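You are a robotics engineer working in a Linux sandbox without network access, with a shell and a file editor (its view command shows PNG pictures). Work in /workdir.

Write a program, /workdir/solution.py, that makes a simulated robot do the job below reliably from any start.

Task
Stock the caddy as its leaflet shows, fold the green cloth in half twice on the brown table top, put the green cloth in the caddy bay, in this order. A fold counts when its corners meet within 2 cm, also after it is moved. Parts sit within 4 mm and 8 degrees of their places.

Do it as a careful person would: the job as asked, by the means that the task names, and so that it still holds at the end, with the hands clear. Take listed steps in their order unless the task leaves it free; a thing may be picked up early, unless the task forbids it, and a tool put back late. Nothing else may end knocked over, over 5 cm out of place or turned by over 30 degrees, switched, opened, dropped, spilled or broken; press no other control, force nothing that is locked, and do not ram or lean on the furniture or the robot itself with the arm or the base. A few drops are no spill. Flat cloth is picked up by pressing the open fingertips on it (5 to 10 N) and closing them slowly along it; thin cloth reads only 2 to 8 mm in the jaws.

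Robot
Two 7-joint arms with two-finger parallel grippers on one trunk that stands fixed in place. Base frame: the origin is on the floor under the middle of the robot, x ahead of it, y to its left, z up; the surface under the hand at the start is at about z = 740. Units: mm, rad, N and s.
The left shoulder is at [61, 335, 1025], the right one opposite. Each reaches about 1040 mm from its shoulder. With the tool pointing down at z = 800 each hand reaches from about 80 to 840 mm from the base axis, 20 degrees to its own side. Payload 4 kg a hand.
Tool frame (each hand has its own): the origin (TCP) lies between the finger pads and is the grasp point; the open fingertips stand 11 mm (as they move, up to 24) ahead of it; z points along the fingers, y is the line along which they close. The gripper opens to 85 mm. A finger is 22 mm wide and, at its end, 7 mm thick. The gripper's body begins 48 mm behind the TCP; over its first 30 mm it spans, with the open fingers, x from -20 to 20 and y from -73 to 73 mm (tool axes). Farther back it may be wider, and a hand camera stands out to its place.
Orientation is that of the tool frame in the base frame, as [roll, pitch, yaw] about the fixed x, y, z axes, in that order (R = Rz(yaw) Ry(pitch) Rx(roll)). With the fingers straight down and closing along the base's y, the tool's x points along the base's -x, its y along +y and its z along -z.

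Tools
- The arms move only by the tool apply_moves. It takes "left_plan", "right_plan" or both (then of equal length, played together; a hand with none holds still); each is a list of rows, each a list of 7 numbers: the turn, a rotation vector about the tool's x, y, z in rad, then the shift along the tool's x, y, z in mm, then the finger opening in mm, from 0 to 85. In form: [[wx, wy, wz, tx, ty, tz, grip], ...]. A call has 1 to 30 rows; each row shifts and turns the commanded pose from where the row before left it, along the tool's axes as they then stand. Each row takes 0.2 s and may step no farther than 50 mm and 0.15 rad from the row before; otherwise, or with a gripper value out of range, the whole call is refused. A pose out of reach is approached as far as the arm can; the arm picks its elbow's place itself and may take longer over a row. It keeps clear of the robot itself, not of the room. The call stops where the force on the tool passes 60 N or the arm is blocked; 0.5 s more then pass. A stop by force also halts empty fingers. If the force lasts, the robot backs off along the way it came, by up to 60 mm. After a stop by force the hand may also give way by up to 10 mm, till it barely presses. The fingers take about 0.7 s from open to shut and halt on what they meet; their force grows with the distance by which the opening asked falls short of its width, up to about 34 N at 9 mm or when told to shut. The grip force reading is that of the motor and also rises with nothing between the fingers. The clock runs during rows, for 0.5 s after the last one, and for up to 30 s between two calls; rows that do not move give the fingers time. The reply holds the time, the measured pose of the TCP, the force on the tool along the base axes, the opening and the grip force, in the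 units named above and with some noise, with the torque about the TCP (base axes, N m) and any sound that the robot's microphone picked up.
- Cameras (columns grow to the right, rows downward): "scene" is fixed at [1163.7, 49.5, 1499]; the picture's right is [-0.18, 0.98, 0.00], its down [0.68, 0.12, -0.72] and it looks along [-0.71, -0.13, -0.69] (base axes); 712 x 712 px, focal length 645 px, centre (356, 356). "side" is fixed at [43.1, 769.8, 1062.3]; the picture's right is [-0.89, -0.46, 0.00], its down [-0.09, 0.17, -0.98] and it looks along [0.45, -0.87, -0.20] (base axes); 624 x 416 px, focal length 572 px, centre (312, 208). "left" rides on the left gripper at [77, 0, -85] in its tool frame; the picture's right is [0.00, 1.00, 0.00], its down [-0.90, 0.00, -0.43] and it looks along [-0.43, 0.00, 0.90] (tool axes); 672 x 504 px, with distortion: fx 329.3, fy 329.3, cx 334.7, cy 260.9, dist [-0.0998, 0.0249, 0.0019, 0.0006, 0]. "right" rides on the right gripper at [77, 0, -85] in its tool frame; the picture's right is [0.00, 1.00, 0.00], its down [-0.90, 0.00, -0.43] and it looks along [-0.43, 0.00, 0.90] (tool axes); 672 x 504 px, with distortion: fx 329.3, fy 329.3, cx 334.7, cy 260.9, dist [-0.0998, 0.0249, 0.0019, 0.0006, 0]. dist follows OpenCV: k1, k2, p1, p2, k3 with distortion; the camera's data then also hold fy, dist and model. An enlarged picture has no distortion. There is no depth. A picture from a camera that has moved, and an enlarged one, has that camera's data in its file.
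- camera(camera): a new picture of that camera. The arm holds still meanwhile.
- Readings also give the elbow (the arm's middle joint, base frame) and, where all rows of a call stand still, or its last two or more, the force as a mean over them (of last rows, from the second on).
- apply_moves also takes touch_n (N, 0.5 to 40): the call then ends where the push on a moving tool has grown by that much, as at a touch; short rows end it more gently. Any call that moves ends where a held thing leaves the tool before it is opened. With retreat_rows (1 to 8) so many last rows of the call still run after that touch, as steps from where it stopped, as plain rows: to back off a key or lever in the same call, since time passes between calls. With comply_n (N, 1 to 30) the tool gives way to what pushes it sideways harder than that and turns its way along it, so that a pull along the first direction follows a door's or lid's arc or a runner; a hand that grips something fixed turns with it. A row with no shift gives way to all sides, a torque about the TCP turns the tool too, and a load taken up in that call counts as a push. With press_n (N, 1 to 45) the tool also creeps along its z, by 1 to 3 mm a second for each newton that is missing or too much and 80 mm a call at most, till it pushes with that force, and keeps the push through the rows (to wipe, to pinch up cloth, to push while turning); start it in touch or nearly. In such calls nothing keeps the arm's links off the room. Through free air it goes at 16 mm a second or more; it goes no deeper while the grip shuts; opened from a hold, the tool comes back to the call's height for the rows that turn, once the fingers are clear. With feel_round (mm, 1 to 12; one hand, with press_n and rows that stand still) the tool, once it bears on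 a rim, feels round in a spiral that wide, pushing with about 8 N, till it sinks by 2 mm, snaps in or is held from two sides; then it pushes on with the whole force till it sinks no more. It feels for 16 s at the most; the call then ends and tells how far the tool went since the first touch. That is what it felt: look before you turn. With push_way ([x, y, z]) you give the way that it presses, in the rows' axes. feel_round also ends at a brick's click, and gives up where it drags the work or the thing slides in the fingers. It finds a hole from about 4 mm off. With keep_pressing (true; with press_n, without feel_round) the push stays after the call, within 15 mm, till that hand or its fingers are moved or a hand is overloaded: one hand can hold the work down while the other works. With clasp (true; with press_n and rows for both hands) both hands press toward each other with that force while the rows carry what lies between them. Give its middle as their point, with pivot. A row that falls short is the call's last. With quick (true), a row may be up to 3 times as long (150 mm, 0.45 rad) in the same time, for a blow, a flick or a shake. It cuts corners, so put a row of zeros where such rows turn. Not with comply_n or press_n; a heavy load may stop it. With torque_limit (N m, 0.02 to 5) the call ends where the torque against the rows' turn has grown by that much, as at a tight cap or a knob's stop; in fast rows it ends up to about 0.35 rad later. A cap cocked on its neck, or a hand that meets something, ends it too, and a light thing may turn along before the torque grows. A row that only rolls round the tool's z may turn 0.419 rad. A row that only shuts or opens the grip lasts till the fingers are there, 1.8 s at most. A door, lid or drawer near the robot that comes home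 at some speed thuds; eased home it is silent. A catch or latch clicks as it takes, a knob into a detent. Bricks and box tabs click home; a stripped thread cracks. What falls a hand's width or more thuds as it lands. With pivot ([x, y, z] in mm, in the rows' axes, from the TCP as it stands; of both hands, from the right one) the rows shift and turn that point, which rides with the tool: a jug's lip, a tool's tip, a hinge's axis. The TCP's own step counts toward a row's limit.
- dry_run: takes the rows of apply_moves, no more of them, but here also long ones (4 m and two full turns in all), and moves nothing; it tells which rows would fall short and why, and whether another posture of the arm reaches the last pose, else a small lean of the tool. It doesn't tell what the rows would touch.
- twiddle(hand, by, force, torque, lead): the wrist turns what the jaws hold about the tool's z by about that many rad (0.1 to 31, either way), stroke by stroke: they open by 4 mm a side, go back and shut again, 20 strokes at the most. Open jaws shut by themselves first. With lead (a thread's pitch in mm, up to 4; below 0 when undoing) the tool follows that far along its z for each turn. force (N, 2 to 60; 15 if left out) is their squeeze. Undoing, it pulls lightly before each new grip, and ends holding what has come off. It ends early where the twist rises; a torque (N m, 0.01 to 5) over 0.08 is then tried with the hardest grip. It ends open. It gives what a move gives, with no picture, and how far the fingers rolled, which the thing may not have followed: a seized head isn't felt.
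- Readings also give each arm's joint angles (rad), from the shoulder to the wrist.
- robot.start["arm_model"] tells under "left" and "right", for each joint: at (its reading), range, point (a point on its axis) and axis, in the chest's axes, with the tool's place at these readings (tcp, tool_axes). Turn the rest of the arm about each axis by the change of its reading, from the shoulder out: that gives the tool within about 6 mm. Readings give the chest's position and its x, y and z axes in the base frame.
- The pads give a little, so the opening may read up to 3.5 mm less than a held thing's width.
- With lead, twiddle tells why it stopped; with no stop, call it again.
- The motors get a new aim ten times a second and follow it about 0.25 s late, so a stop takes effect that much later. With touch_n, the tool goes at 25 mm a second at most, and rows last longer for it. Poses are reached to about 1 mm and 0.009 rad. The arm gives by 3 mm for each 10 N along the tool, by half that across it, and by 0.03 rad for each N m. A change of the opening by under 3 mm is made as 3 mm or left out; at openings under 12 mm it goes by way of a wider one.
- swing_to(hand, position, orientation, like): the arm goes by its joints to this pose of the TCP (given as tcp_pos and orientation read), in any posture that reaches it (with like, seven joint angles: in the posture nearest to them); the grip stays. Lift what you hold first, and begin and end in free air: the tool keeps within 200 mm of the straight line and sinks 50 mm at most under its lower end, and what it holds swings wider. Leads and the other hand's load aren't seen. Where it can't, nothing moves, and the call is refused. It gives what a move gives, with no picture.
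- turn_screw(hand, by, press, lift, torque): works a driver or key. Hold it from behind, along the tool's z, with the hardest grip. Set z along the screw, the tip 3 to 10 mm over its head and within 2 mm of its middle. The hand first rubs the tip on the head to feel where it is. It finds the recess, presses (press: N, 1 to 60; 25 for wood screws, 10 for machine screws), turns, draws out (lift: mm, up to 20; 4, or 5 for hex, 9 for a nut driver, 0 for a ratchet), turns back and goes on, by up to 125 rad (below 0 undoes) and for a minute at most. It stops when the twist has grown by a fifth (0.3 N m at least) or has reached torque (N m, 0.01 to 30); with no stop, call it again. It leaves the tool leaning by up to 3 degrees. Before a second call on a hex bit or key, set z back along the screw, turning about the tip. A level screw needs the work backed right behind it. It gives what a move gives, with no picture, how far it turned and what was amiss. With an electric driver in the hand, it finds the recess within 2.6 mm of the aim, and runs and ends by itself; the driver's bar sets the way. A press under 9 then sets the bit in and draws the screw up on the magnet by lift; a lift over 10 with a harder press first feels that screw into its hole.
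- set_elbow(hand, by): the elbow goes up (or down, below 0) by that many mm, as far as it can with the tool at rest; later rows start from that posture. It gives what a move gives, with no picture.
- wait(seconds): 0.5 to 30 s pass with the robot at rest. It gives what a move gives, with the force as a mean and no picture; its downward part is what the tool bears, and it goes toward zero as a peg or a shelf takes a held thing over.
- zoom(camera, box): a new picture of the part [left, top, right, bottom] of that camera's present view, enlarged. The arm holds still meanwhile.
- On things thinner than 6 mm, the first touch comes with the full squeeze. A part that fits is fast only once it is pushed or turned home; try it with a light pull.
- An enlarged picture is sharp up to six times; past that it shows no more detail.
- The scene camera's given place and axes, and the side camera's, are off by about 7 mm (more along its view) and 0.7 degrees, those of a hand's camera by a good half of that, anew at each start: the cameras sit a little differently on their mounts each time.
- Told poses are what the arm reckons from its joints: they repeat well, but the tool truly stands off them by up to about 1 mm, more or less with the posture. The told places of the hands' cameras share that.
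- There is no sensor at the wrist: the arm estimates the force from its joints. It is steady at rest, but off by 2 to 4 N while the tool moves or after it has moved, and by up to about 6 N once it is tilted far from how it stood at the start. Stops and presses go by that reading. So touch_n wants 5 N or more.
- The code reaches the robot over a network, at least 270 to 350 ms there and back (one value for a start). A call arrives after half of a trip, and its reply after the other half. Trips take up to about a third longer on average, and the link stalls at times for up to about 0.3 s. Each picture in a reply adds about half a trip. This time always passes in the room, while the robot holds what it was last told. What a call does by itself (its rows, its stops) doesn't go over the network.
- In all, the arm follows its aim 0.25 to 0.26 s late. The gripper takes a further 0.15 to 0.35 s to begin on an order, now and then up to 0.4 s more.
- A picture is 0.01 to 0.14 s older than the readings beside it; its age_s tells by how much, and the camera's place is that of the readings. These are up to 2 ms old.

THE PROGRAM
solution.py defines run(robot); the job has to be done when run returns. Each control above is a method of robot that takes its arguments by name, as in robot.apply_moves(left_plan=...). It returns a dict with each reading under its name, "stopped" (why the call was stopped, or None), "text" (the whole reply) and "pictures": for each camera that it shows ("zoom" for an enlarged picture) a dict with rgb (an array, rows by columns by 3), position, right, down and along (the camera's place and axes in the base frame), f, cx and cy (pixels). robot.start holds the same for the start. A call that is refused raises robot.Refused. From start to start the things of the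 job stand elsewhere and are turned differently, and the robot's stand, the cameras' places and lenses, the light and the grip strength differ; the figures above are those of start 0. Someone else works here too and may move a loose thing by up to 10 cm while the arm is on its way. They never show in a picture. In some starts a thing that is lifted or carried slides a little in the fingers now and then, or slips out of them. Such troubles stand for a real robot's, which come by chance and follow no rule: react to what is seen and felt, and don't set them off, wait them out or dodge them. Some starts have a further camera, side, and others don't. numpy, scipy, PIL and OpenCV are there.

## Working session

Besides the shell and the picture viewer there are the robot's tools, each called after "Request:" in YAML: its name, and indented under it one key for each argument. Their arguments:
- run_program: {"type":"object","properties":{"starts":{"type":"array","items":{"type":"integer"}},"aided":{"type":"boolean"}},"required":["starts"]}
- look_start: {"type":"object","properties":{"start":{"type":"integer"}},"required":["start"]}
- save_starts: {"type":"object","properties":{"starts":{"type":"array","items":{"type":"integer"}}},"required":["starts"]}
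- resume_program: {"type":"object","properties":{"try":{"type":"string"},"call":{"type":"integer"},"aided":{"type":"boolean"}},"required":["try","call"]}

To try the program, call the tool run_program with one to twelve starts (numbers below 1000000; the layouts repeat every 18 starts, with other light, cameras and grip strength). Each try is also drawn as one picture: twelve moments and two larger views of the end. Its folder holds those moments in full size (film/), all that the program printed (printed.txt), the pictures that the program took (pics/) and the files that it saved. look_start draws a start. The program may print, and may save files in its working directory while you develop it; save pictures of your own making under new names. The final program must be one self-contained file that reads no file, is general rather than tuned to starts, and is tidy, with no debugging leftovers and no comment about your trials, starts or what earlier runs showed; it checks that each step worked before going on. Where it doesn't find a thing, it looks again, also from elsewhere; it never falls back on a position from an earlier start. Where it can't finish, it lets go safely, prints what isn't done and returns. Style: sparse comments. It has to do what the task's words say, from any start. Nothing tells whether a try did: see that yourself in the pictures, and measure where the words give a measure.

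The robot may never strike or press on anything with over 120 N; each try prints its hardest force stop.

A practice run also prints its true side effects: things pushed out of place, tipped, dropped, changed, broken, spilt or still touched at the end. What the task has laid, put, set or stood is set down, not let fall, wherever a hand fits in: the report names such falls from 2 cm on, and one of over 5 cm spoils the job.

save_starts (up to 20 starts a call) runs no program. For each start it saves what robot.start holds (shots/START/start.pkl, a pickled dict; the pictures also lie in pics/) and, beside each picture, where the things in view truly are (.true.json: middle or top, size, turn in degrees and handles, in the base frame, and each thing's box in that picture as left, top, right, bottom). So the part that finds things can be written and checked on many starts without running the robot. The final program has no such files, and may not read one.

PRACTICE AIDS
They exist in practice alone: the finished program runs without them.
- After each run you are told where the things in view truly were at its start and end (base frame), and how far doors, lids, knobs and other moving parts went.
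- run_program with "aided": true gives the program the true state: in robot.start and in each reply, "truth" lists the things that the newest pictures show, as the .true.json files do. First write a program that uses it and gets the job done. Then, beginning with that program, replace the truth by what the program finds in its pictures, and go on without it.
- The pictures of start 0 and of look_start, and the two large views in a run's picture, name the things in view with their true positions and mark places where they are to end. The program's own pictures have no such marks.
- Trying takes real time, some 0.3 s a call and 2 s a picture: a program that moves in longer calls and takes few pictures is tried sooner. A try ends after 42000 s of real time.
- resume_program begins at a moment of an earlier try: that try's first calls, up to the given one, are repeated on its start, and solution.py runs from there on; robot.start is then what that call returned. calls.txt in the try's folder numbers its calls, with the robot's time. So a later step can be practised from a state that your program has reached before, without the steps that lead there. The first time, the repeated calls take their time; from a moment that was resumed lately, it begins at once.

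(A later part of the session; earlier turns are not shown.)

```bash
cd /workdir; cat src/g_fold.py
```

```text
# ---------------------------------------------------------------- folding

def edgewise(turn, pitch, skew, roll=0):
    """Axes of a hand that points along `turn` and down by `pitch`, with one finger over the other."""
    return (rotation(turn * Z) @ rotation(pitch * Y) @ rotation(-roll * X) @ rotation(skew * Z)
            @ rotation(-np.pi / 2 * Y) @ attitude(-np.pi / 2))


IN, XH, XT = 1, 23, -2  #dev


class Folding:
    """Folds the cloth with its free edges toward the table's front edge, where a finger gets under all layers.

    `away` and `left` are the table's axes; `origin` lies on the front edge, in line with the caddy's left side."""
    SLANT, INSET = 0.17, 40
    # The second fold: share of the way, height, the left hand's lean and the right hand's roll.
    ARC = ((0.05, 27, -0.05, 0.25), (0.225, 82, 0, 0.9), (0.425, 118, 0, 1.5), (0.575, 118, 0.24, 2),
           (0.8, 75, 0.48, 2.6), (0.96, 27, 0.6, 3), (1, 14, 0.6, np.pi))

    def __init__(self, rig, stocking):
        self.rig, self.stocking = rig, stocking
        self.origin, self.away, self.left, self.turn, self.place = None, X, Y, 0.0, None

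    def point(self, away, left, z):
        return at(self.origin + away * self.away + left * self.left, z)

    def own(self, points):
        return (points - self.origin) @ rotation(self.turn * Z)

    def note_edge(self, point, normal):
        self.away, self.left, self.turn = normal, np.cross(Z, normal), angle_of(normal)
        corners = [self.stocking.caddy.point(*np.multiply(Caddy.HALF, s), 0) for s in product((-1, 1), repeat=2)]
        self.origin = at(point, 0) + self.left * max((corner - point) @ self.left for corner in corners)

    def find(self, height):
        """Brings the left camera over the cloth and gives its picture."""
        arm = self.rig.left
        places = [at((600, y), TABLE) for y in (150, 400, -100)]
        if self.place is None:
            self.place = spot_cloth(self.rig.fixed_views())
        if arm.grip < 85:
            arm.go(dict(grip=85))
        for _ in range(6):
            place = places[0] if self.place is None else self.place
            view = arm.look_at(place, self.turn + np.pi, height)
            self.place = spot_cloth([view])
            if self.place is None:
                places.append(places.pop(0))
            elif dist(self.place, place) < 45:
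                return view
        raise Failed('the cloth was not found')

    def survey(self):
        """Pictures of the flat cloth from three sides set the left camera's mount. Gives a Sheet and the corners."""
        arm, view = self.rig.left, self.find(470)
        sheet = Sheet(view, self.place)
        views = [arm.look_at(sheet.centre, sheet.turn() + k * np.pi / 2, 470) for k in (1, 3)]
        corners = calibrate_on_cloth([sheet] + [Sheet(v, self.place) for v in views], arm.mount)
        if corners is not None and AIDED(self.rig): note('cloth', (corners - true_corners(self.rig))[:, :2].ravel(), arm.mount * [1, 1, 1, 57, 57, 57])  #dev
        edge = front_edge([view, *views], self.place)
        if corners is None or edge is None:
            raise Mishap("the flat cloth and the table's edge could not be measured")
        self.note_edge(*edge)
        return Sheet(view, self.place), corners

    def measure(self, layers):
        """The folded cloth's outline and corners, once it is seen to have the size that so many layers make."""
        for height in (320, 360, 420):
            sheet = Sheet(self.find(height), self.place, TABLE + 4)
            corners = sheet.corners(self.turn)
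            note('seen', layers, sheet.area, self.own(corners)[:, :2].ravel())  #dev
            if np.isfinite(corners).all() and 0.85 < sheet.area * layers / CLOTH.prod() < 1.25:
                return sheet, corners
        raise Failed(f'the cloth does not lie in {layers} even layers')

    def retried(self, step, tries=4):
        """Runs a step that takes hold of the cloth; after a mishap it lets go and begins it again."""
        for left_over in reversed(range(tries)):
            try:
                return step(left_over)
            except Mishap as mishap:
                note('MISHAP', mishap); self.rig.fixed_views()  #dev
                if not left_over:
                    raise
                self.rig.withdraw()

    def pinch(self, arms, opening, force, still=None):
        """Presses the open fingertips on the cloth and closes them along it; the finger toward `still` stays put."""
        self.rig.play({arm: [[0] * 6 + [opening]] * 3 for arm in arms}, press_n=force)
        widths = [*np.linspace(opening, 12, int((opening - 12) / 6) + 2), 0]
        plans = {}
        for arm in arms:
            side = 0 if still is None else np.sign(arm.axes[:, 1] @ still)
            plans[arm] = [[0, 0, 0, 0, side * (a - b) / 2, tip_reach(a) - tip_reach(b) - 0.01, b]
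                          for a, b in zip(widths, widths[1:])] + [[0] * 7] * 3
        self.rig.play(plans, press_n=force)
        for a in arms: note('pinch', a.name, a.position, 'F', a.read('contact_force'), 'w', a.width, a.read('finger_force'))  #dev
        self.rig.play({arm: [[0, 0, 0, 0, 0, -force, 0]] for arm in arms})

    def check_held(self, arms):
        if min(arm.width for arm in arms) < 1.2:
            raise Mishap('the cloth is not in the jaws')

    def slide(self, start, turn, end, end_turn, layers):
        """Presses the left hand's open fingertips on the cloth and slides it over the table."""
        arm = self.rig.left
        arm.fly(at(start, 830), turn + np.pi, grip=85)
        arm.go(dict(tip=at(start, 760)), dict(tip=at(start, TABLE + layers + 0.5)), step=20)
        self.rig.play({arm: [[0] * 6 + [85]] * 3}, press_n=5)
        note('  slide', end - start, 'z', arm.position[2], arm.read('contact_force'))  #dev
        arm.go(dict(to=at(end, arm.position[2]), yaw=end_turn + np.pi), step=6, turn=0.03, rest=2, press_n=5)
        note('  slid', arm.position - end, arm.read('contact_force'))  #dev
        self.rig.play({arm: [[0, 0, 0, 0, 0, -8, 85]]})
        arm.go(dict(by=60 * Z), step=20)

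    def bring_near(self):
        """Draws the flat cloth toward the robot if it lies far out, which also pulls out rucks. Gives the survey."""
        sheet, corners = self.survey()
        spot = (2 * corners[0] + corners[3]) / 3 + 35 * self.away
        room = self.own(spot)[0] - 60
        if room < 25 or self.rig.right.reaches(at(corners[:2].mean(0) + 40 * self.left, 800), -np.pi / 2):
            return sheet, corners
        self.slide(spot, self.turn, spot - room * self.away, self.turn, 1)
        gaps(self.rig, 'drawn')  #dev
        self.place = self.place - room * self.away
        return self.survey()

    def take_middle(self, _):
        """Both hands pinch the middle line. Gives their poses for laying it down, and where the strip will lie."""
        rig, left, right = self.rig, self.rig.left, self.rig.right
        sheet, corners = self.bring_near()
        across, sides = unit(corners[2:].mean(0) - corners[:2].mean(0)), {left: 1, right: -1}
        middle = corners.mean(0)
        grips = {arm: sheet.edge(middle, s * across) - 32 * s * across for arm, s in sides.items()}
        crease, half = self.point(137, 250 - 137 * self.SLANT, 0), dist(*grips.values()) / 2
        turn = self.turn - self.SLANT
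        inward, along = heading(turn), heading(turn + np.pi / 2)
        out = next((out for out in np.arange(0, 0.6, 0.1)
                    if right.reaches(at(grips[right], 800), -np.pi / 2, -out * across)
                    and right.reaches(at(crease - half * along, 800), -np.pi / 2, 0.25 * inward - out * along)), 0.6)
        outs = {left: 0, right: out}
        note('plan', out, crease)  #dev
        for arm in sides:
            lean = -outs[arm] * across
            arm.fly(arm.pulled_in(at(grips[arm], 860) + 100 * lean, lean), angle_of(-across), lean, grip=40)
        if not all(sheet.unmoved(arm.look(), grips[arm], 170) for arm in sides):
            raise Mishap('the cloth is not where it was')
        rig.go({arm: [dict(tip=at(grips[arm], z + 11 * outs[arm])) for z in (770, 745)] for arm in sides})
        self.pinch(sides, 40, 7)
        self.check_held(sides)
        rig.go({arm: [dict(by=28 * Z)] for arm in sides}, step=25)
        self.check_held(sides)
        path = ((215, 900), (215, 890), (170, 868), (135, 852), (66, 793), (0, 744))
        return {arm: [dict(tip=at(crease - short * inward + s * (half - 11 * outs[arm]) * along, z),
                           yaw=turn - np.pi / 2, lean=0.25 * inward - outs[arm] * along) for short, z in path]
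                for arm, s in sides.items()}, crease - 76 * inward

    def first_fold(self):
        """Lifts the middle line till the halves hang together, and lays them down, drawing away from the robot."""
        rig = self.rig
        rig.right.park()
        paths, self.place = self.retried(self.take_middle)
        rig.go(paths, step=20)
        rig.go({arm: [dict(grip=25)] for arm in paths})
        inward = heading(self.turn - self.SLANT)
        rig.go({arm: [dict(by=35 * Z + 12 * inward), dict(by=60 * Z - 25 * inward)] for arm in paths}, step=35)
        gaps(rig, 'fold1')  #dev
        rig.right.park()
        self.measure(2)

    def bring_out(self, layers, inset, slant, least, most):
        """Slides the folded cloth till its near edge stands out over the table's by `least` to `most`.

        This is measured `inset` from its left end (below 0: from its right). Gives the outline, corners and point."""
        for _ in range(6):
            sheet, corners = self.measure(layers)
            askew = wrap(sheet.turn() - self.turn + slant, np.pi / 2)
            turn = self.turn - slant + askew
            inward, along = heading(turn), heading(turn + np.pi / 2)
            point = sheet.edge(corners[3 if inset > 0 else 0] + 40 * inward - inset * along, -inward)
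            overhang = -self.own(point)[0]
            note('  overhang', round(overhang, 1), round(askew, 2))  #dev
            if least < overhang < most and abs(askew) < 0.13:
                return sheet, corners, point
            lever = max(46, overhang + 20) * inward - np.sign(inset) * 41 * along
            shift = (overhang - (least + most) / 2) * self.away
            self.slide(point + lever, turn, point + shift + rotation(-askew * Z) @ lever, turn - askew, layers)
            gaps(self.rig, 'pushed')  #dev
            self.place = self.place + shift
        raise Failed("the cloth could not be slid over the table's edge")

    def clamp(self, sheet, point, turn, skew):
        """The right hand scoops up the edge that stands out here and shuts on it.

        Gives the fingertips' place, and the hand's picture of that edge from before."""
        arm, side = self.rig.right, self.own(point)[1]
        axes = edgewise(turn, 0.45, skew)
        tip = self.point(-1.5 - 11 * abs(axes[:, 0] @ self.away), side, 745.5)

        def lower_finger(back, z, pitch, grip):
            up = rotation(turn * Z) @ rotation(pitch * Y) @ Z
            return dict(tip=at(tip - back * self.away, z) + grip / 2 * up, axes=edgewise(turn, pitch, skew), grip=grip)

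        arm.fly(arm.pulled_in(at(tip - 30 * self.away, CRUISE + 30)), turn - np.pi / 2, grip=85)
        view = arm.look()
        if not sheet.unmoved(view, point, 110):
            raise Mishap('the cloth is not where it was')
        arm.go(lower_finger(50, 765, 0.85, 85), lower_finger(43, 704, 0.58, 85))
        arm.go(lower_finger(8, 704, 0.45, 85), step=12)
        arm.look()  #dev
        # The finger keeps off the table's lip until it has risen past it.
        arm.go(lower_finger(7, 714, 0.45, 85), lower_finger(3, 720, 0.45, 85),
               *[lower_finger(2, 743 - 0.45 * max(grip - 30, 0), 0.45, grip) for grip in range(78, 11, -6)],
               dict(tip=tip, grip=0), rest=5)
        note('  jaws', arm.width, arm.read('finger_force'), arm.read('contact_force'), arm.position + 24 * arm.axes[:, 2] - tip, AIDED(self.rig) and self.own(true_corners(self.rig))[:, :2].ravel(), self.own(tip))  #dev
        gaps(self.rig, 'clamped'); arm.look()  #dev
        self.check_held([arm])
        return tip, view

    def take_end(self, _):
        """The right hand clamps the strip's two right corners, the left pinches that end.

        Gives the strip's corners, and the hands' way across for given corners of its left end."""
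        left, right, inset = self.rig.left, self.rig.right, 41
        sheet, corners, point = self.bring_out(2, -24, self.SLANT, 12, 38)
        across = unit(corners[2] - corners[1])
        inward = np.cross(across, Z)
        turn, skew = angle_of(inward), -0.42 if corners[3][1] < 230 else -0.55
        crease = sheet.edge(corners[0] + 60 * across + 20 * inward, inward)
        held = sheet.edge(crease - 20 * inward + 100 * across, -across) + inset * across
        start = held - (inset + 21) / 2 * across
        left.fly(at(start + 40 * inward + 240 * across, 930), turn + np.pi, grip=inset + 21)
        tip, view = self.clamp(sheet, point, turn, skew)
        # The right corners droop over the table's edge, so their place is reckoned from the crease and the sides.
        close, inner = Sheet(view, self.place, TABLE + 4), corners[1] - 80 * inward + 40 * across
        end = np.mean([close.edge(inner + k * inward, -across) for k in range(-30, 31, 15)], 0)
        corner = (close.edge(inner, inward) @ inward - 150) * inward + ((end + corners[3]) @ across / 2 - 186) * across
        left.go(dict(to=at(start, 830)), dict(tip=at(start, 749), lean=-0.04 * across))
        note('PLAN', across[:2].tolist(), corner[:2].tolist(), held[:2].tolist(), tip[:2].tolist(), start[:2].tolist(), corners[:, :2].round(1).tolist())  #dev
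        self.pinch([left], inset + 21, 10, across)
        self.check_held([left, right])
        self.place = corners[3] + 76 * inward - 91 * across

        def paths(far, near):
            swing = rotation(angle_of(far - near) * Z - angle_of(corners[2] - corners[3]) * Z)
            # The pinch has gathered some of the cloth, which comes out again as it is let go.
            shifts = [near - p + swing @ (((p - corner) @ inward + IN) * inward + ((corner - p) @ across + extra) * across)
                      for p, extra in ((held, XH), (tip, XT))]
            note('GOAL', (held + shifts[0])[:2].tolist(), (tip + shifts[1])[:2].tolist(), far[:2].tolist(), near[:2].tolist())  #dev
            return {left: [dict(tip=at(held + share * shifts[0], 743 + z), lean=lean * across)
                           for share, z, lean, _ in self.ARC],
                    right: [dict(tip=at(tip + share * shifts[1], 745 + 1.12 * z),
                                 axes=edgewise(turn, 0.45 + 0.2 * np.sin(roll), skew, roll))
                            for share, z, _, roll in self.ARC]}

        return corners, paths

    def second_fold(self):
        """Turns the strip's right end over onto its left end."""
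        rig, left, right = self.rig, self.rig.left, self.rig.right
        corners, paths = self.retried(self.take_end)
        turn, side = angle_of(corners[2] - corners[1]) - np.pi / 2, corners[2:]
        across = heading(turn + np.pi / 2)
        rig.go({arm: path[:4] for arm, path in paths(*side).items()}, step=20)
        # Pinching and lifting drag the lower half along a little: aim at where it lies now.
        seen = Sheet(left.look(masked=False), side.mean(0), TABLE + 4, 125).corners(self.turn)[2:]
        gaps(rig, 'arc3'); note('  seen', seen - side, dist(*seen) - dist(*side))  #dev
        if abs(dist(*seen) - dist(*side)) < 8 and dist(seen[1], side[1]) < 60:
            side = seen
        rig.go({arm: path[4:] for arm, path in paths(*side).items()}, step=20)
        gaps(rig, 'down')  #dev
        left.go(dict(grip=20))
        left.go(dict(by=35 * across + 15 * Z), dict(by=10 * across + 100 * Z), step=15)
        right.go(dict(grip=16, by=2 * Z), rest=2)
        right.go(dict(by=10 * across - 32 * heading(turn) + 12 * Z), step=10)
        gaps(rig, 'fold2'); right.look()  #dev
        up = self.point(-10, 70 - self.origin[1], 880)
        right.go(dict(by=60 * Z),
                 *[dict(tip=up, axes=edgewise(turn, 1.35 - 0.17 * k, 0, 0.7 * k)) for k in (3, 2, 1, 0)])
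        right.park()
        self.measure(4)

    def take_pile(self, left_over):
        """The right hand clamps all four layers near the corners. Gives the fingertips' place and the hand's skew."""
        arm, more = self.rig.right, 3 * (left_over < 3)
        sheet, _, point = self.bring_out(4, self.INSET, 0, 21 + more, 31 + more)
        self.rig.left.park()
        skew = np.arcsin(max(point[1] - 170, self.stocking.caddy.bay[0] - self.INSET - 570, 0) / 334)
        tip, _ = self.clamp(sheet, point, self.turn, skew)
        # Four layers read about 4 mm, a little less in a harder grip.
        if left_over and not 4.5 - arm.read('finger_force') / 40 < arm.width < 7.5:
            raise Mishap('the four layers are not flat in the jaws')
        return tip, skew

    def stow(self):
        """Lets the pile hang from its free edges, turns it along the bay, and draws it in over the right wall."""
        arm, length, high = self.rig.right, 127, 252 - 0.75 * self.INSET
        rig = self.rig  #dev
        tip, skew = self.retried(self.take_pile)
        side = self.own(tip)[1]
        flap(rig, 'clamp')  #dev

        def hold(tip, tilt, turn):
            return dict(tip=tip, axes=edgewise(turn, np.pi / 2 - tilt, skew))

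        def over_bay(left, z, tilt, share):
            caddy = self.stocking.caddy
            along = wrap(caddy.pose[2], np.pi)
            place = caddy.bay + rotation(along * Z) @ [share * (81 - self.INSET), left, z]
            return hold(place, tilt, along - np.pi / 2)

        arm.go(*[hold(self.point(0.9 * length * (1 - np.cos(a)), side, 746 + (length + 5) * np.sin(a)),
                      min(1.65 - a, 1.1), self.turn) for a in np.linspace(0.2, 1.5, 6)], step=20)
        start, entry = self.point(0.85 * length, side, Caddy.FLOOR + high), over_bay(170, high, 0.1, 0.3)
        arm.go(hold(start + 0.1 * (entry['tip'] - start), 0.1, self.turn), step=20, rest=3)
        gaps(rig, 'hung'); flap(rig, 'hung')  #dev
        arm.go(entry, step=25, turn=0.1, rest=3)
        arm.go(over_bay(-122, high, 0.1, -0.3), step=25, rest=3)
        self.check_held([arm])
        self.stocking.follow([arm.look()])
        gaps(rig, 'over'); flap(rig, 'over'); peek(rig, self.stocking.caddy.bay + 100 * Z, 190)  #dev
        # Drawn in on a diagonal, the pile spreads to its full width.
        path = ((-122, high, 0.1, -0.3), (-122, 160, 0.1, -0.3), (-90, 125, 0.25, -0.3), (-50, 95, 0.45, -0.2),
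                (0, 63, 0.55, 0.2), (50, 32, 0.55, 0.75), (length - 84, 14, 0.55, 1.25))
        arm.go(*[over_bay(*p) for p in path], step=15)
        gaps(rig, 'laid'); flap(rig, 'laid'); note('  force', arm.read('contact_force')); peek(rig, self.stocking.caddy.bay + 100 * Z, 190)  #dev
        arm.go(dict(grip=22), rest=2)
        arm.go(dict(by=-35 * arm.axes[:, 2]), dict(by=10 * Y + 70 * Z), step=12)
        gaps(rig, 'bay')  #dev
        arm.go(dict(grip=85))
        self.check_stowed()

    def check_stowed(self):
        caddy = self.stocking.caddy
        sheet = Sheet(self.rig.right.look_at(caddy.bay, np.pi, 320), caddy.bay, Caddy.FLOOR + 8)
        own = caddy.own(sheet.points) - caddy.own(caddy.bay)
        inside = (abs(own[:, :2]) < np.add([(Caddy.BAY[1] - Caddy.BAY[0]) / 2, Caddy.BAY[2]], 5)).all(1).mean()
        note('inbay', sheet.area, round(inside, 3), own.min(0), own.max(0))  #dev
        if inside < 0.95 or not 0.7 < 4 * sheet.area / CLOTH.prod() < 1.25:
            raise Failed('the cloth does not lie neatly in the bay')
```

```bash
cd /workdir; cat src/f_stock.py
```

```text
# ---------------------------------------------------------------- stocking

def hand_points(grip):
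    """Points on the outside of the fingers, the gripper and its camera, in the tool frame."""
    tip, half = tip_reach(grip), grip / 2
    points = [(x * wide, y * side, z) for x in (-1, 0, 1) for y in (-1, 1) for wide, side, z in (
        (11, half, tip), (11, half + 8, tip), (11, half + 11, tip - 18), (12, half + 16, tip - 35),
        (16, half + 27, tip - 48), (20, 63 + grip / 8, -52), (20, 63 + grip / 8, -80), (20, 30, -48))]
    points += [(*p[:2], z) for p in 45 * ring(12) for z in (-80, -120)]
    points += [(x, y, -72) for x in (45, 65, 95) for y in (-46, -23, 0, 23, 46)]
    return np.array(points, float)


def clearance(points, posts):
    """Least distance of the points from upright cylinders (place, radius, top)."""
    return min([np.maximum(np.hypot(*(points[:, :2] - place[:2]).T) - radius, points[:, 2] - top).min()
                for place, radius, top in posts] + [99.0])


def upright_tilt(axis):
    """How far the hand leans, away from its camera, when a part with this axis in the tool frame is upright."""
    return np.arctan2(axis[0], -axis[2])


def resting_tilt(axis):
    """The tilt at which the hand sets such a part down: upright if it can lean that far, else lying."""
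    if abs(axis[1]) > 0.7:
        return 0.0
    tilt = upright_tilt(axis)
    return tilt if abs(tilt) < 0.7 else wrap(tilt + np.pi / 2, np.pi)


class Stocking:
    """Finds the caddy and the parts and seats them, with the right hand. `held` is (foot, axis) in the tool frame."""
    LEEWAY = 18  # Room under a carried part: enough if it slides in the fingers, little to fall if it slips out.

    def __init__(self, rig):
        self.rig, self.arm, self.parts = rig, rig.right, leaflet_parts()
        self.caddy, self.held, self.span, self.misses = None, None, 0, 0

    def views_round(self, place):
        turns = (-1, 0, 1) if self.arm.pose()[3] < np.pi else (1, 0, -1)
        return [self.arm.look_at(place - 35 * k * Y, np.pi + k * np.pi / 2, 400) for k in turns]

    def survey(self):
        """Finds the caddy and the parts beside it, and sets the hand camera's mount by the caddy."""
        arm, views = self.arm, self.rig.start_views()
        self.rig.left.swing(self.rig.left.home)
        older = [view for view in views if view.mount is arm.mount]
        guess = spot_caddy(older) or spot_caddy(views)
        arm.swing(arm.vantage(guess.centre if guess else arm.position, np.pi, 400))
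        for attempt in range(4):
            views = self.views_round((guess.centre if guess else at((560, -300 + 150 * attempt), 0)) + 95 * Y)
            guess = spot_caddy(views)
            self.caddy = guess and fit_caddy(guess, views + older, (14, 8, 4, 3), arm.mount)
            if self.caddy:
                self.spot_parts(views)
                for part in self.parts:
                    if part.foot is None:
                        self.find(part)
                return
            arm.mount[:], older = 0, []
            guess = guess or spot_caddy(self.rig.fixed_views())
        raise Failed('the caddy was not found')

    def refit(self, views, guess=None):
        """Sharpens the caddy's place; tells whether the pictures show it where it was, or where guessed."""
        covers = [part.body(part.foot, part.axis, 3) for part in self.parts if part.foot is not None]
        caddy = fit_caddy(guess or self.caddy, views, (14, 8, 4, 3) if guess else (5, 3, 2), covers=covers)
        note('  caddy', caddy and caddy.point(-127, 0, 0) - self.caddy.point(-127, 0, 0))  #dev
        if caddy:
            self.caddy = caddy
            for part in self.parts:
                part.foot = caddy.point(*part.seat) if part.seated else part.foot
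        return caddy is not None

    def follow(self, views):
        """As refit, but also takes up a caddy that was moved."""
        return self.refit(views) or self.refit(views, spot_caddy(views))

    def find_caddy(self):
        for offset in (0, 150 * Y, -150 * Y):
            views = self.views_round(self.caddy.centre + offset)
            if self.refit(views, spot_caddy(views)):
                return
        raise Failed('the caddy was not found again')

    def spot_parts(self, views):
        """Notes where the pictures show the parts that are still loose; gives those."""
        poses = {part: spot_part(views, part, self.caddy) for part in self.parts if not part.seated}
        for part, pose in poses.items():
            part.foot, part.axis = pose or (part.foot, part.axis)
< truncated lines 165-213 >
...om for that only toward the right.
        for quarter, tilt, shift in ways + [(0, 0.95, 0)] * bool(part.axis[1] < -0.8):
            yaw, span = angle_of(part.axis) + quarter * np.pi / 2, part.height if quarter % 2 else across
            along = attitude(yaw, tilt * heading(yaw))[:, 2]
            aside = 4 * heading(yaw) if quarter % 2 else 9 * part.axis
            tip = part.foot + part.axis * part.height / 2 + 8 * along + shift * aside
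            tip[2] = max(tip[2], part.body(part.foot, part.axis)[:, 2].min() + 5 + 11 * np.sin(abs(tilt)))
            yield tip - tip_reach(span) * along, yaw, tilt, span

    def seat_poses(self, part, held, height):
        """The hand's poses at the seat (room, place, yaw, lean) that it also reaches this much higher."""
        for yaw in self.caddy.pose[2] + np.arange(0, 2 * np.pi, np.pi / 8):
            lean = upright_tilt(held[1]) * heading(yaw)
            position = self.caddy.point(*part.seat) - attitude(yaw, lean) @ held[0]
            if self.arm.reaches(position + height * Z, yaw, lean) and self.arm.reaches(position, yaw, lean):
                yield self.room(part, position, yaw, lean, 2 * part.radius + 14), position, yaw, lean

    def best_grasp(self, part):
        """The one with most room, or None. The hand leans only as far as the reach asks, or to stand the part up."""
        options, at_seat = [], {}
        for position, yaw, tilt, span in self.grasps(part):
            lean = tilt * heading(yaw)
            held = np.array([part.foot - position, part.axis]) @ attitude(yaw, lean)
            if self.arm.reaches(position + 60 * Z, yaw, lean) and -0.65 < resting_tilt(held[1]) < 0.9:
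                room = self.room(part, position, yaw, lean, min(span + 18, 85))
                stands = -held[1][2] > 0.78 and room > 4
                turn = abs(self.arm.roll(position, yaw, lean) - np.pi)
                merit = min(room, 20) + 40 * stands - 25 * abs(tilt) - 12 * (span == part.height) - turn
                if self.ready(part):
                    if tilt not in at_seat:
                        at_seat[tilt] = max([pose[0] for pose in self.seat_poses(part, held, 100)], default=-9)
                    merit += 5 * min(at_seat[tilt], 6)
                options += [(merit, position, yaw, tilt, span)] * bool(room > 3)
        note('  grasp merit', options and round(max(o[0] for o in options)), {round(k, 2): round(v) for k, v in at_seat.items()})  #dev
        return max(options, key=lambda o: o[0])[1:] if options else None

    def nudge(self, part):
        """Draws the part away from the caddy's walls with the shut fingertips on top of it."""
        arm, caddy, middle = self.arm, self.caddy, part.foot + 0.45 * part.height * part.axis
        own, top = caddy.own(middle)[:2], middle[2] + (0.55 * part.height if part.standing else part.radius)
        high = part.body(part.foot, part.axis)[:, 2].max() + 25 - top
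        out = own - np.clip(own, np.negative(Caddy.HALF), Caddy.HALF)
        way = unit(caddy.axes[:, :2] @ out if out.any() else at(caddy.bay - middle, 0))
        goal = at(middle, top + tip_reach(0))
        yaws = [yaw for yaw in angle_of(way) + np.arange(4) * np.pi / 2 if arm.reaches(goal + 65 * Z, yaw)]
        if not yaws:
            raise Failed(f'the {part.name} is out of reach')
        yaw = max(yaws, key=lambda a: min(self.room(part, goal, a, LEVEL, 0), 6) + 9 * abs(heading(a) @ way))
        arm.fly(goal + high * Z, yaw, grip=0)
        arm.go(dict(to=goal - 8 * Z), touch_n=6, step=3)
        note('nudge', arm.position - goal, arm.read('contact_force'), way)  #dev
        arm.go(dict(by=22 * way), dict(by=40 * Z), step=5)

    def seat_yaw(self, part):
        """The yaw with most room at the part's seat."""
        options = []
        for room, position, yaw, lean in self.seat_poses(part, self.held, 80):
            inward = -heading(yaw) @ unit(self.caddy.centre - at(position, 0))
            options.append((min(room, 18) + 3 * inward - abs(self.arm.roll(position, yaw, lean) - np.pi), yaw))
        if not options:
            raise Mishap(f'the seat of the {part.name} is out of reach')
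        return max(options)[1]

    def measure(self, view, part, reaches):
        """Sharpens the part's place; tells whether the picture shows it there."""
        mark = part.foot + part.mark_middle * part.axis

        def placing(x):
            axis = rotation(x[2] * Z) @ part.axis
            return mark + at(x, 0) - part.mark_middle * axis, axis

        swing = 0.01 if part.shows_axis else 1e-4
        foot, axis, agree = fit_part([view], part, placing, np.array([2, 2, swing]) * reaches[0], reaches)
        told(self.rig, part, foot, f'measure {agree:.2f} {evidence(view, part, foot, axis):.2f}')  #dev
        if agree > 0.3:
            part.foot, part.axis = foot, axis
        # A lying part may hide most of its mark behind its body.
        return agree > 0.3 and evidence(view, part, foot, axis) > (0.3 if part.standing else 0.1)

    def pick(self, part, position, yaw, tilt, span):
        arm, self.span = self.arm, span
        lean, middle = tilt * heading(yaw), part.height / 2
        offset = position - part.foot - middle * part.axis
        above = Z * (part.body(part.foot, part.axis)[:, 2].max() + 18 + tip_reach(self.span) - position[2])
        arm.fly(arm.pulled_in(at(position, CRUISE), lean), yaw, lean, grip=min(self.span + 18, 85))
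        for reaches in ((9, 5, 2.5), (4, 2.5, 1.5)):
            if not self.measure(arm.look(), part, reaches):
                raise Mishap(f'the {part.name} is not where it was')
            position = part.foot + middle * part.axis + offset
            arm.go(dict(to=position + above))
        if arm.go(dict(to=position + above - 10 * Z), dict(to=position), touch_n=12):
            raise Mishap(f'the hand met something on its way to the {part.name}')
        arm.go(dict(grip=self.span - 7), rest=2)
        note('grip', part.name, arm.width, arm.read('finger_force'), 'tilt', round(tilt, 2), 'yaw', round(yaw, 2))  #dev
        self.check_held(part)
        view = arm.look()
        self.measure(view, part, (3, 2, 1.5))
        self.note_held(view, part)

    def holding(self):
        return -4.5 < self.arm.width - self.span < 4

    def check_held(self, part):
        if not self.holding():
            raise Mishap(f'the {part.name} is not in the jaws')

    def note_held(self, view, part):
        self.held = (part.foot - self.arm.position) @ self.arm.axes, part.axis @ self.arm.axes
        part.in_camera = view.local(part.foot), part.axis @ view.pose()[1]

    def in_hand(self, view, part):
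        """Notes how the part now sits in the jaws: as before, unless the picture clearly shows that it slid."""
        self.check_held(part)
        (eye, axes), grasp, across = view.pose(), self.arm.position, self.arm.axes[:, 1]
        foot, axis = eye + axes @ part.in_camera[0], axes @ part.in_camera[1]

        def fit(sunk, tipped):
            def placing(x):
                turn = rotation((tipped + x[2]) * part.shows_axis * across)
                return grasp + turn @ (foot - grasp) - (sunk + x[0]) * Z + x[1] * np.cross(across, Z), turn @ axis
            return fit_part([view], part, placing, np.array([4, 3, 0.05]), (3, 2, 1.5))

        now = fit(0, 0)
        for tips in ([0], np.arange(-3, 4) * 0.1)[:1 + part.shows_axis]:
            if now[2] < 0.7:
                best = max((fit(sunk, tipped) for sunk in range(0, 21, 3) for tipped in tips),
                           key=lambda f: f[2] - np.linalg.norm(f[0] - foot) / 200)
                now = best if best[2] > now[2] + 0.15 else now
        note('  in hand', (now[0] - foot) @ self.arm.axes, 57 * (now[1] - axis), round(now[2], 2), self.arm.width)  #dev
        part.foot, part.axis = now[:2] if now[2] > 0.7 and np.linalg.norm(now[0] - foot) > 2 else (foot, axis)
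        told(self.rig, part, part.foot, 'held')  #dev
        self.note_held(view, part)

    def ground(self, part, points):
        """The least height at which to pass each of these places."""
        heights = np.where(self.caddy.outside(points) < 12, Caddy.RIM + self.LEEWAY, TABLE + 9)
        for place, radius, top in self.posts(part):
            near = np.linalg.norm((points - place)[..., :2], axis=-1) < radius + 11
            heights = np.maximum(heights, (top + self.LEEWAY) * near)
        return heights

    def carry(self, part, foot, yaw, tilt):
        """Takes the held part's foot to that place by the lowest way: straight, or round by the bay."""
        arm, lean = self.arm, tilt * heading(yaw)
        start = arm.pose()
        end = arm.changed(start, dict(to=foot - attitude(yaw, lean) @ self.held[0], yaw=yaw, lean=lean))
        core = np.linspace(self.held[0], self.held[0] + part.height * self.held[1], 5)
        points, shares = np.r_[hand_points(self.span), part.body(*self.held), core], np.linspace(0, 1, 41)[:, None]

        def route(bow, turned):
            poses = start + (end - start) * np.where(np.arange(8) < 3, shares, np.minimum(shares / turned, 1))
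            poses[:, :3] += bow * np.sin(np.pi * shares ** 1.5) * self.caddy.axes[:, 0]
            way = np.array([at(p, 0) + points @ attitude(p[3], p[4:7]).T for p in poses])
            poses[:, 2] = maximum_filter1d((self.ground(part, way) - way[..., 2]).max(1), 9)
            return poses[::4]

        def cost(poses):
            legs = np.diff(poses, axis=0)
            rows = np.maximum(np.linalg.norm(legs[:, :3], axis=1) / 35, np.linalg.norm(legs[:, 3:7], axis=1) / 0.14)
            reached = all(arm.reaches(p[:3], p[3], p[4:7]) for p in poses[1:-1])
            return not reached, rows @ (poses[1:, 2] - TABLE - np.linalg.norm(self.held[0]) + 10) ** 2

        poses = min((route(*way) for way in product((0, 40, 80, 120, 160), (0.5, 1))), key=cost)
        note('  route', *(poses[:, 2] - TABLE - np.linalg.norm(self.held[0])).astype(int))  #dev
        arm.go(*[dict(to=p[:3], yaw=p[3], lean=p[4:7]) for p in (*poses, end)], step=35)

    def line_up(self, part):
        """Brings the part over its seat, until a picture shows both as they were thought to be."""
        confirmed = False
        for _ in range(5):
            held, above = self.held, self.caddy.point(*part.seat[:2], max(part.entry, Caddy.RIM) + self.LEEWAY)
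            self.carry(part, above, self.seat_yaw(part), upright_tilt(held[1]))
            view = self.arm.look()
            self.in_hand(view, part)
            if not (self.follow([view]) or confirmed):
                self.find_caddy()
                confirmed = dist(self.caddy.point(*part.seat), above) < 2
            elif (dist(self.caddy.point(*part.seat), above) < 6 and np.linalg.norm(self.held[0] - held[0]) < 4
                  and abs(upright_tilt(self.held[1]) - upright_tilt(held[1])) < 0.07):
                return
        raise Mishap(f'the {part.name} could not be lined up with its seat')

    def insert(self, part):
        arm, seat = self.arm, self.caddy.point(*part.seat)
        goal, depth = seat - arm.axes @ self.held[0], part.entry - seat[2]
        arm.go(dict(to=goal + Z * (depth + 5)))
        self.check_held(part)
        touched = arm.go(dict(to=goal + Z * (depth + 3)), dict(to=goal), touch_n=8, step=4)
        note('  down', touched, arm.position - goal, arm.read('contact_force'))  #dev
        self.check_held(part)
        if touched and arm.position[2] - goal[2] > 5:
            self.rig.play({arm: [[0] * 6 + [arm.grip]] * 3}, press_n=10, feel_round=3,
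                          push_way=(-Z @ arm.axes).tolist())
            note('  felt', arm.position - goal)  #dev
        return arm.position[2] - goal[2] < min(depth - 4, 12)

    def release(self, part):
        part.foot, part.axis = self.arm.position + self.arm.axes @ self.held[0], self.arm.axes @ self.held[1]
        self.held = None
        self.arm.go(dict(grip=min(self.span + 12, 85)))
        self.arm.go(dict(by=Z * (part.height - part.hold + 25)))

    def set_in_bay(self, part):
        """Sets the held part down in the bay: upright if it can be, else lying with its top toward the right."""
        middle, tilt = self.caddy.bay, resting_tilt(self.held[1])
        axes = {yaw: attitude(yaw, tilt * heading(yaw)) @ self.held[1] for yaw in np.pi * np.linspace(1.5, 0.5, 5)}
        yaw = min(axes, key=lambda a: (not self.arm.reaches(middle + 90 * Z, a, tilt * heading(a)),
                                       round(2 * axes[a][1])))
        foot = middle - at(part.height / 2 * axes[yaw], part.body(np.zeros(3), axes[yaw])[:, 2].min())
        self.carry(part, foot + 40 * Z, yaw, tilt)
        self.arm.go(dict(by=-20 * Z))
        self.arm.go(dict(by=-24 * Z), touch_n=7, step=4)
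        self.release(part)

    def sits(self, view, part):
        self.refit([view])
        seat = self.caddy.point(*part.seat)
        foot, _, agree = fit_part([view], part, lambda x: (seat + x, Z), np.array([4, 4, 0.7]), (3, 2, 1.5))
        told(self.rig, part, foot, f'sits {agree:.2f} {foot - seat}')  #dev
        return agree > 0.4 and dist(foot, seat) < 4 and -9 < foot[2] - seat[2] < 6

    def advance(self, part):
        """One round with the part: seats it, or first stands it in the bay if it fell. Tells whether it then sits."""
        if part.axis[2] > 0.9 and dist(part.foot + part.mark_middle * part.axis, self.caddy.point(*part.seat)) < 10:
            if self.sits(self.arm.look_at(part.foot, self.caddy.pose[2] + np.pi, 240), part):
                return True
        grasp = self.best_grasp(part)
        self.misses += 1
        if grasp is None or self.misses % 3 == 0:
            self.nudge(part)
            return False
        self.pick(part, *grasp)
        self.misses = 0
        if not self.ready(part):
            self.set_in_bay(part)
            return False
        for _ in range(3):
            self.line_up(part)
            if self.insert(part):
                self.release(part)
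                return self.sits(self.arm.look(), part)
        raise Mishap(f'the {part.name} does not go into its seat')

    def let_go(self, part):
        """Frees the hand after a mishap; a part that it still holds is set down first."""
        if self.held is not None and self.holding():
            self.set_in_bay(part)
        self.held = None
        self.arm.go(dict(grip=min(self.span + 18, 85)))

    def stock(self, part):
        for attempt in range(14):
            try:
                if attempt or part.foot is None:
                    self.let_go(part)
                    self.find(part)
                if self.advance(part):
                    part.seated, part.foot, part.axis = True, self.caddy.point(*part.seat), Z
                    return
            except Mishap as mishap:
                note('MISHAP', mishap)  #dev
                self.arm.look(); self.rig.fixed_views()  #dev
                continue
        self.let_go(part)
        raise Failed(f'the {part.name} could not be seated')
```

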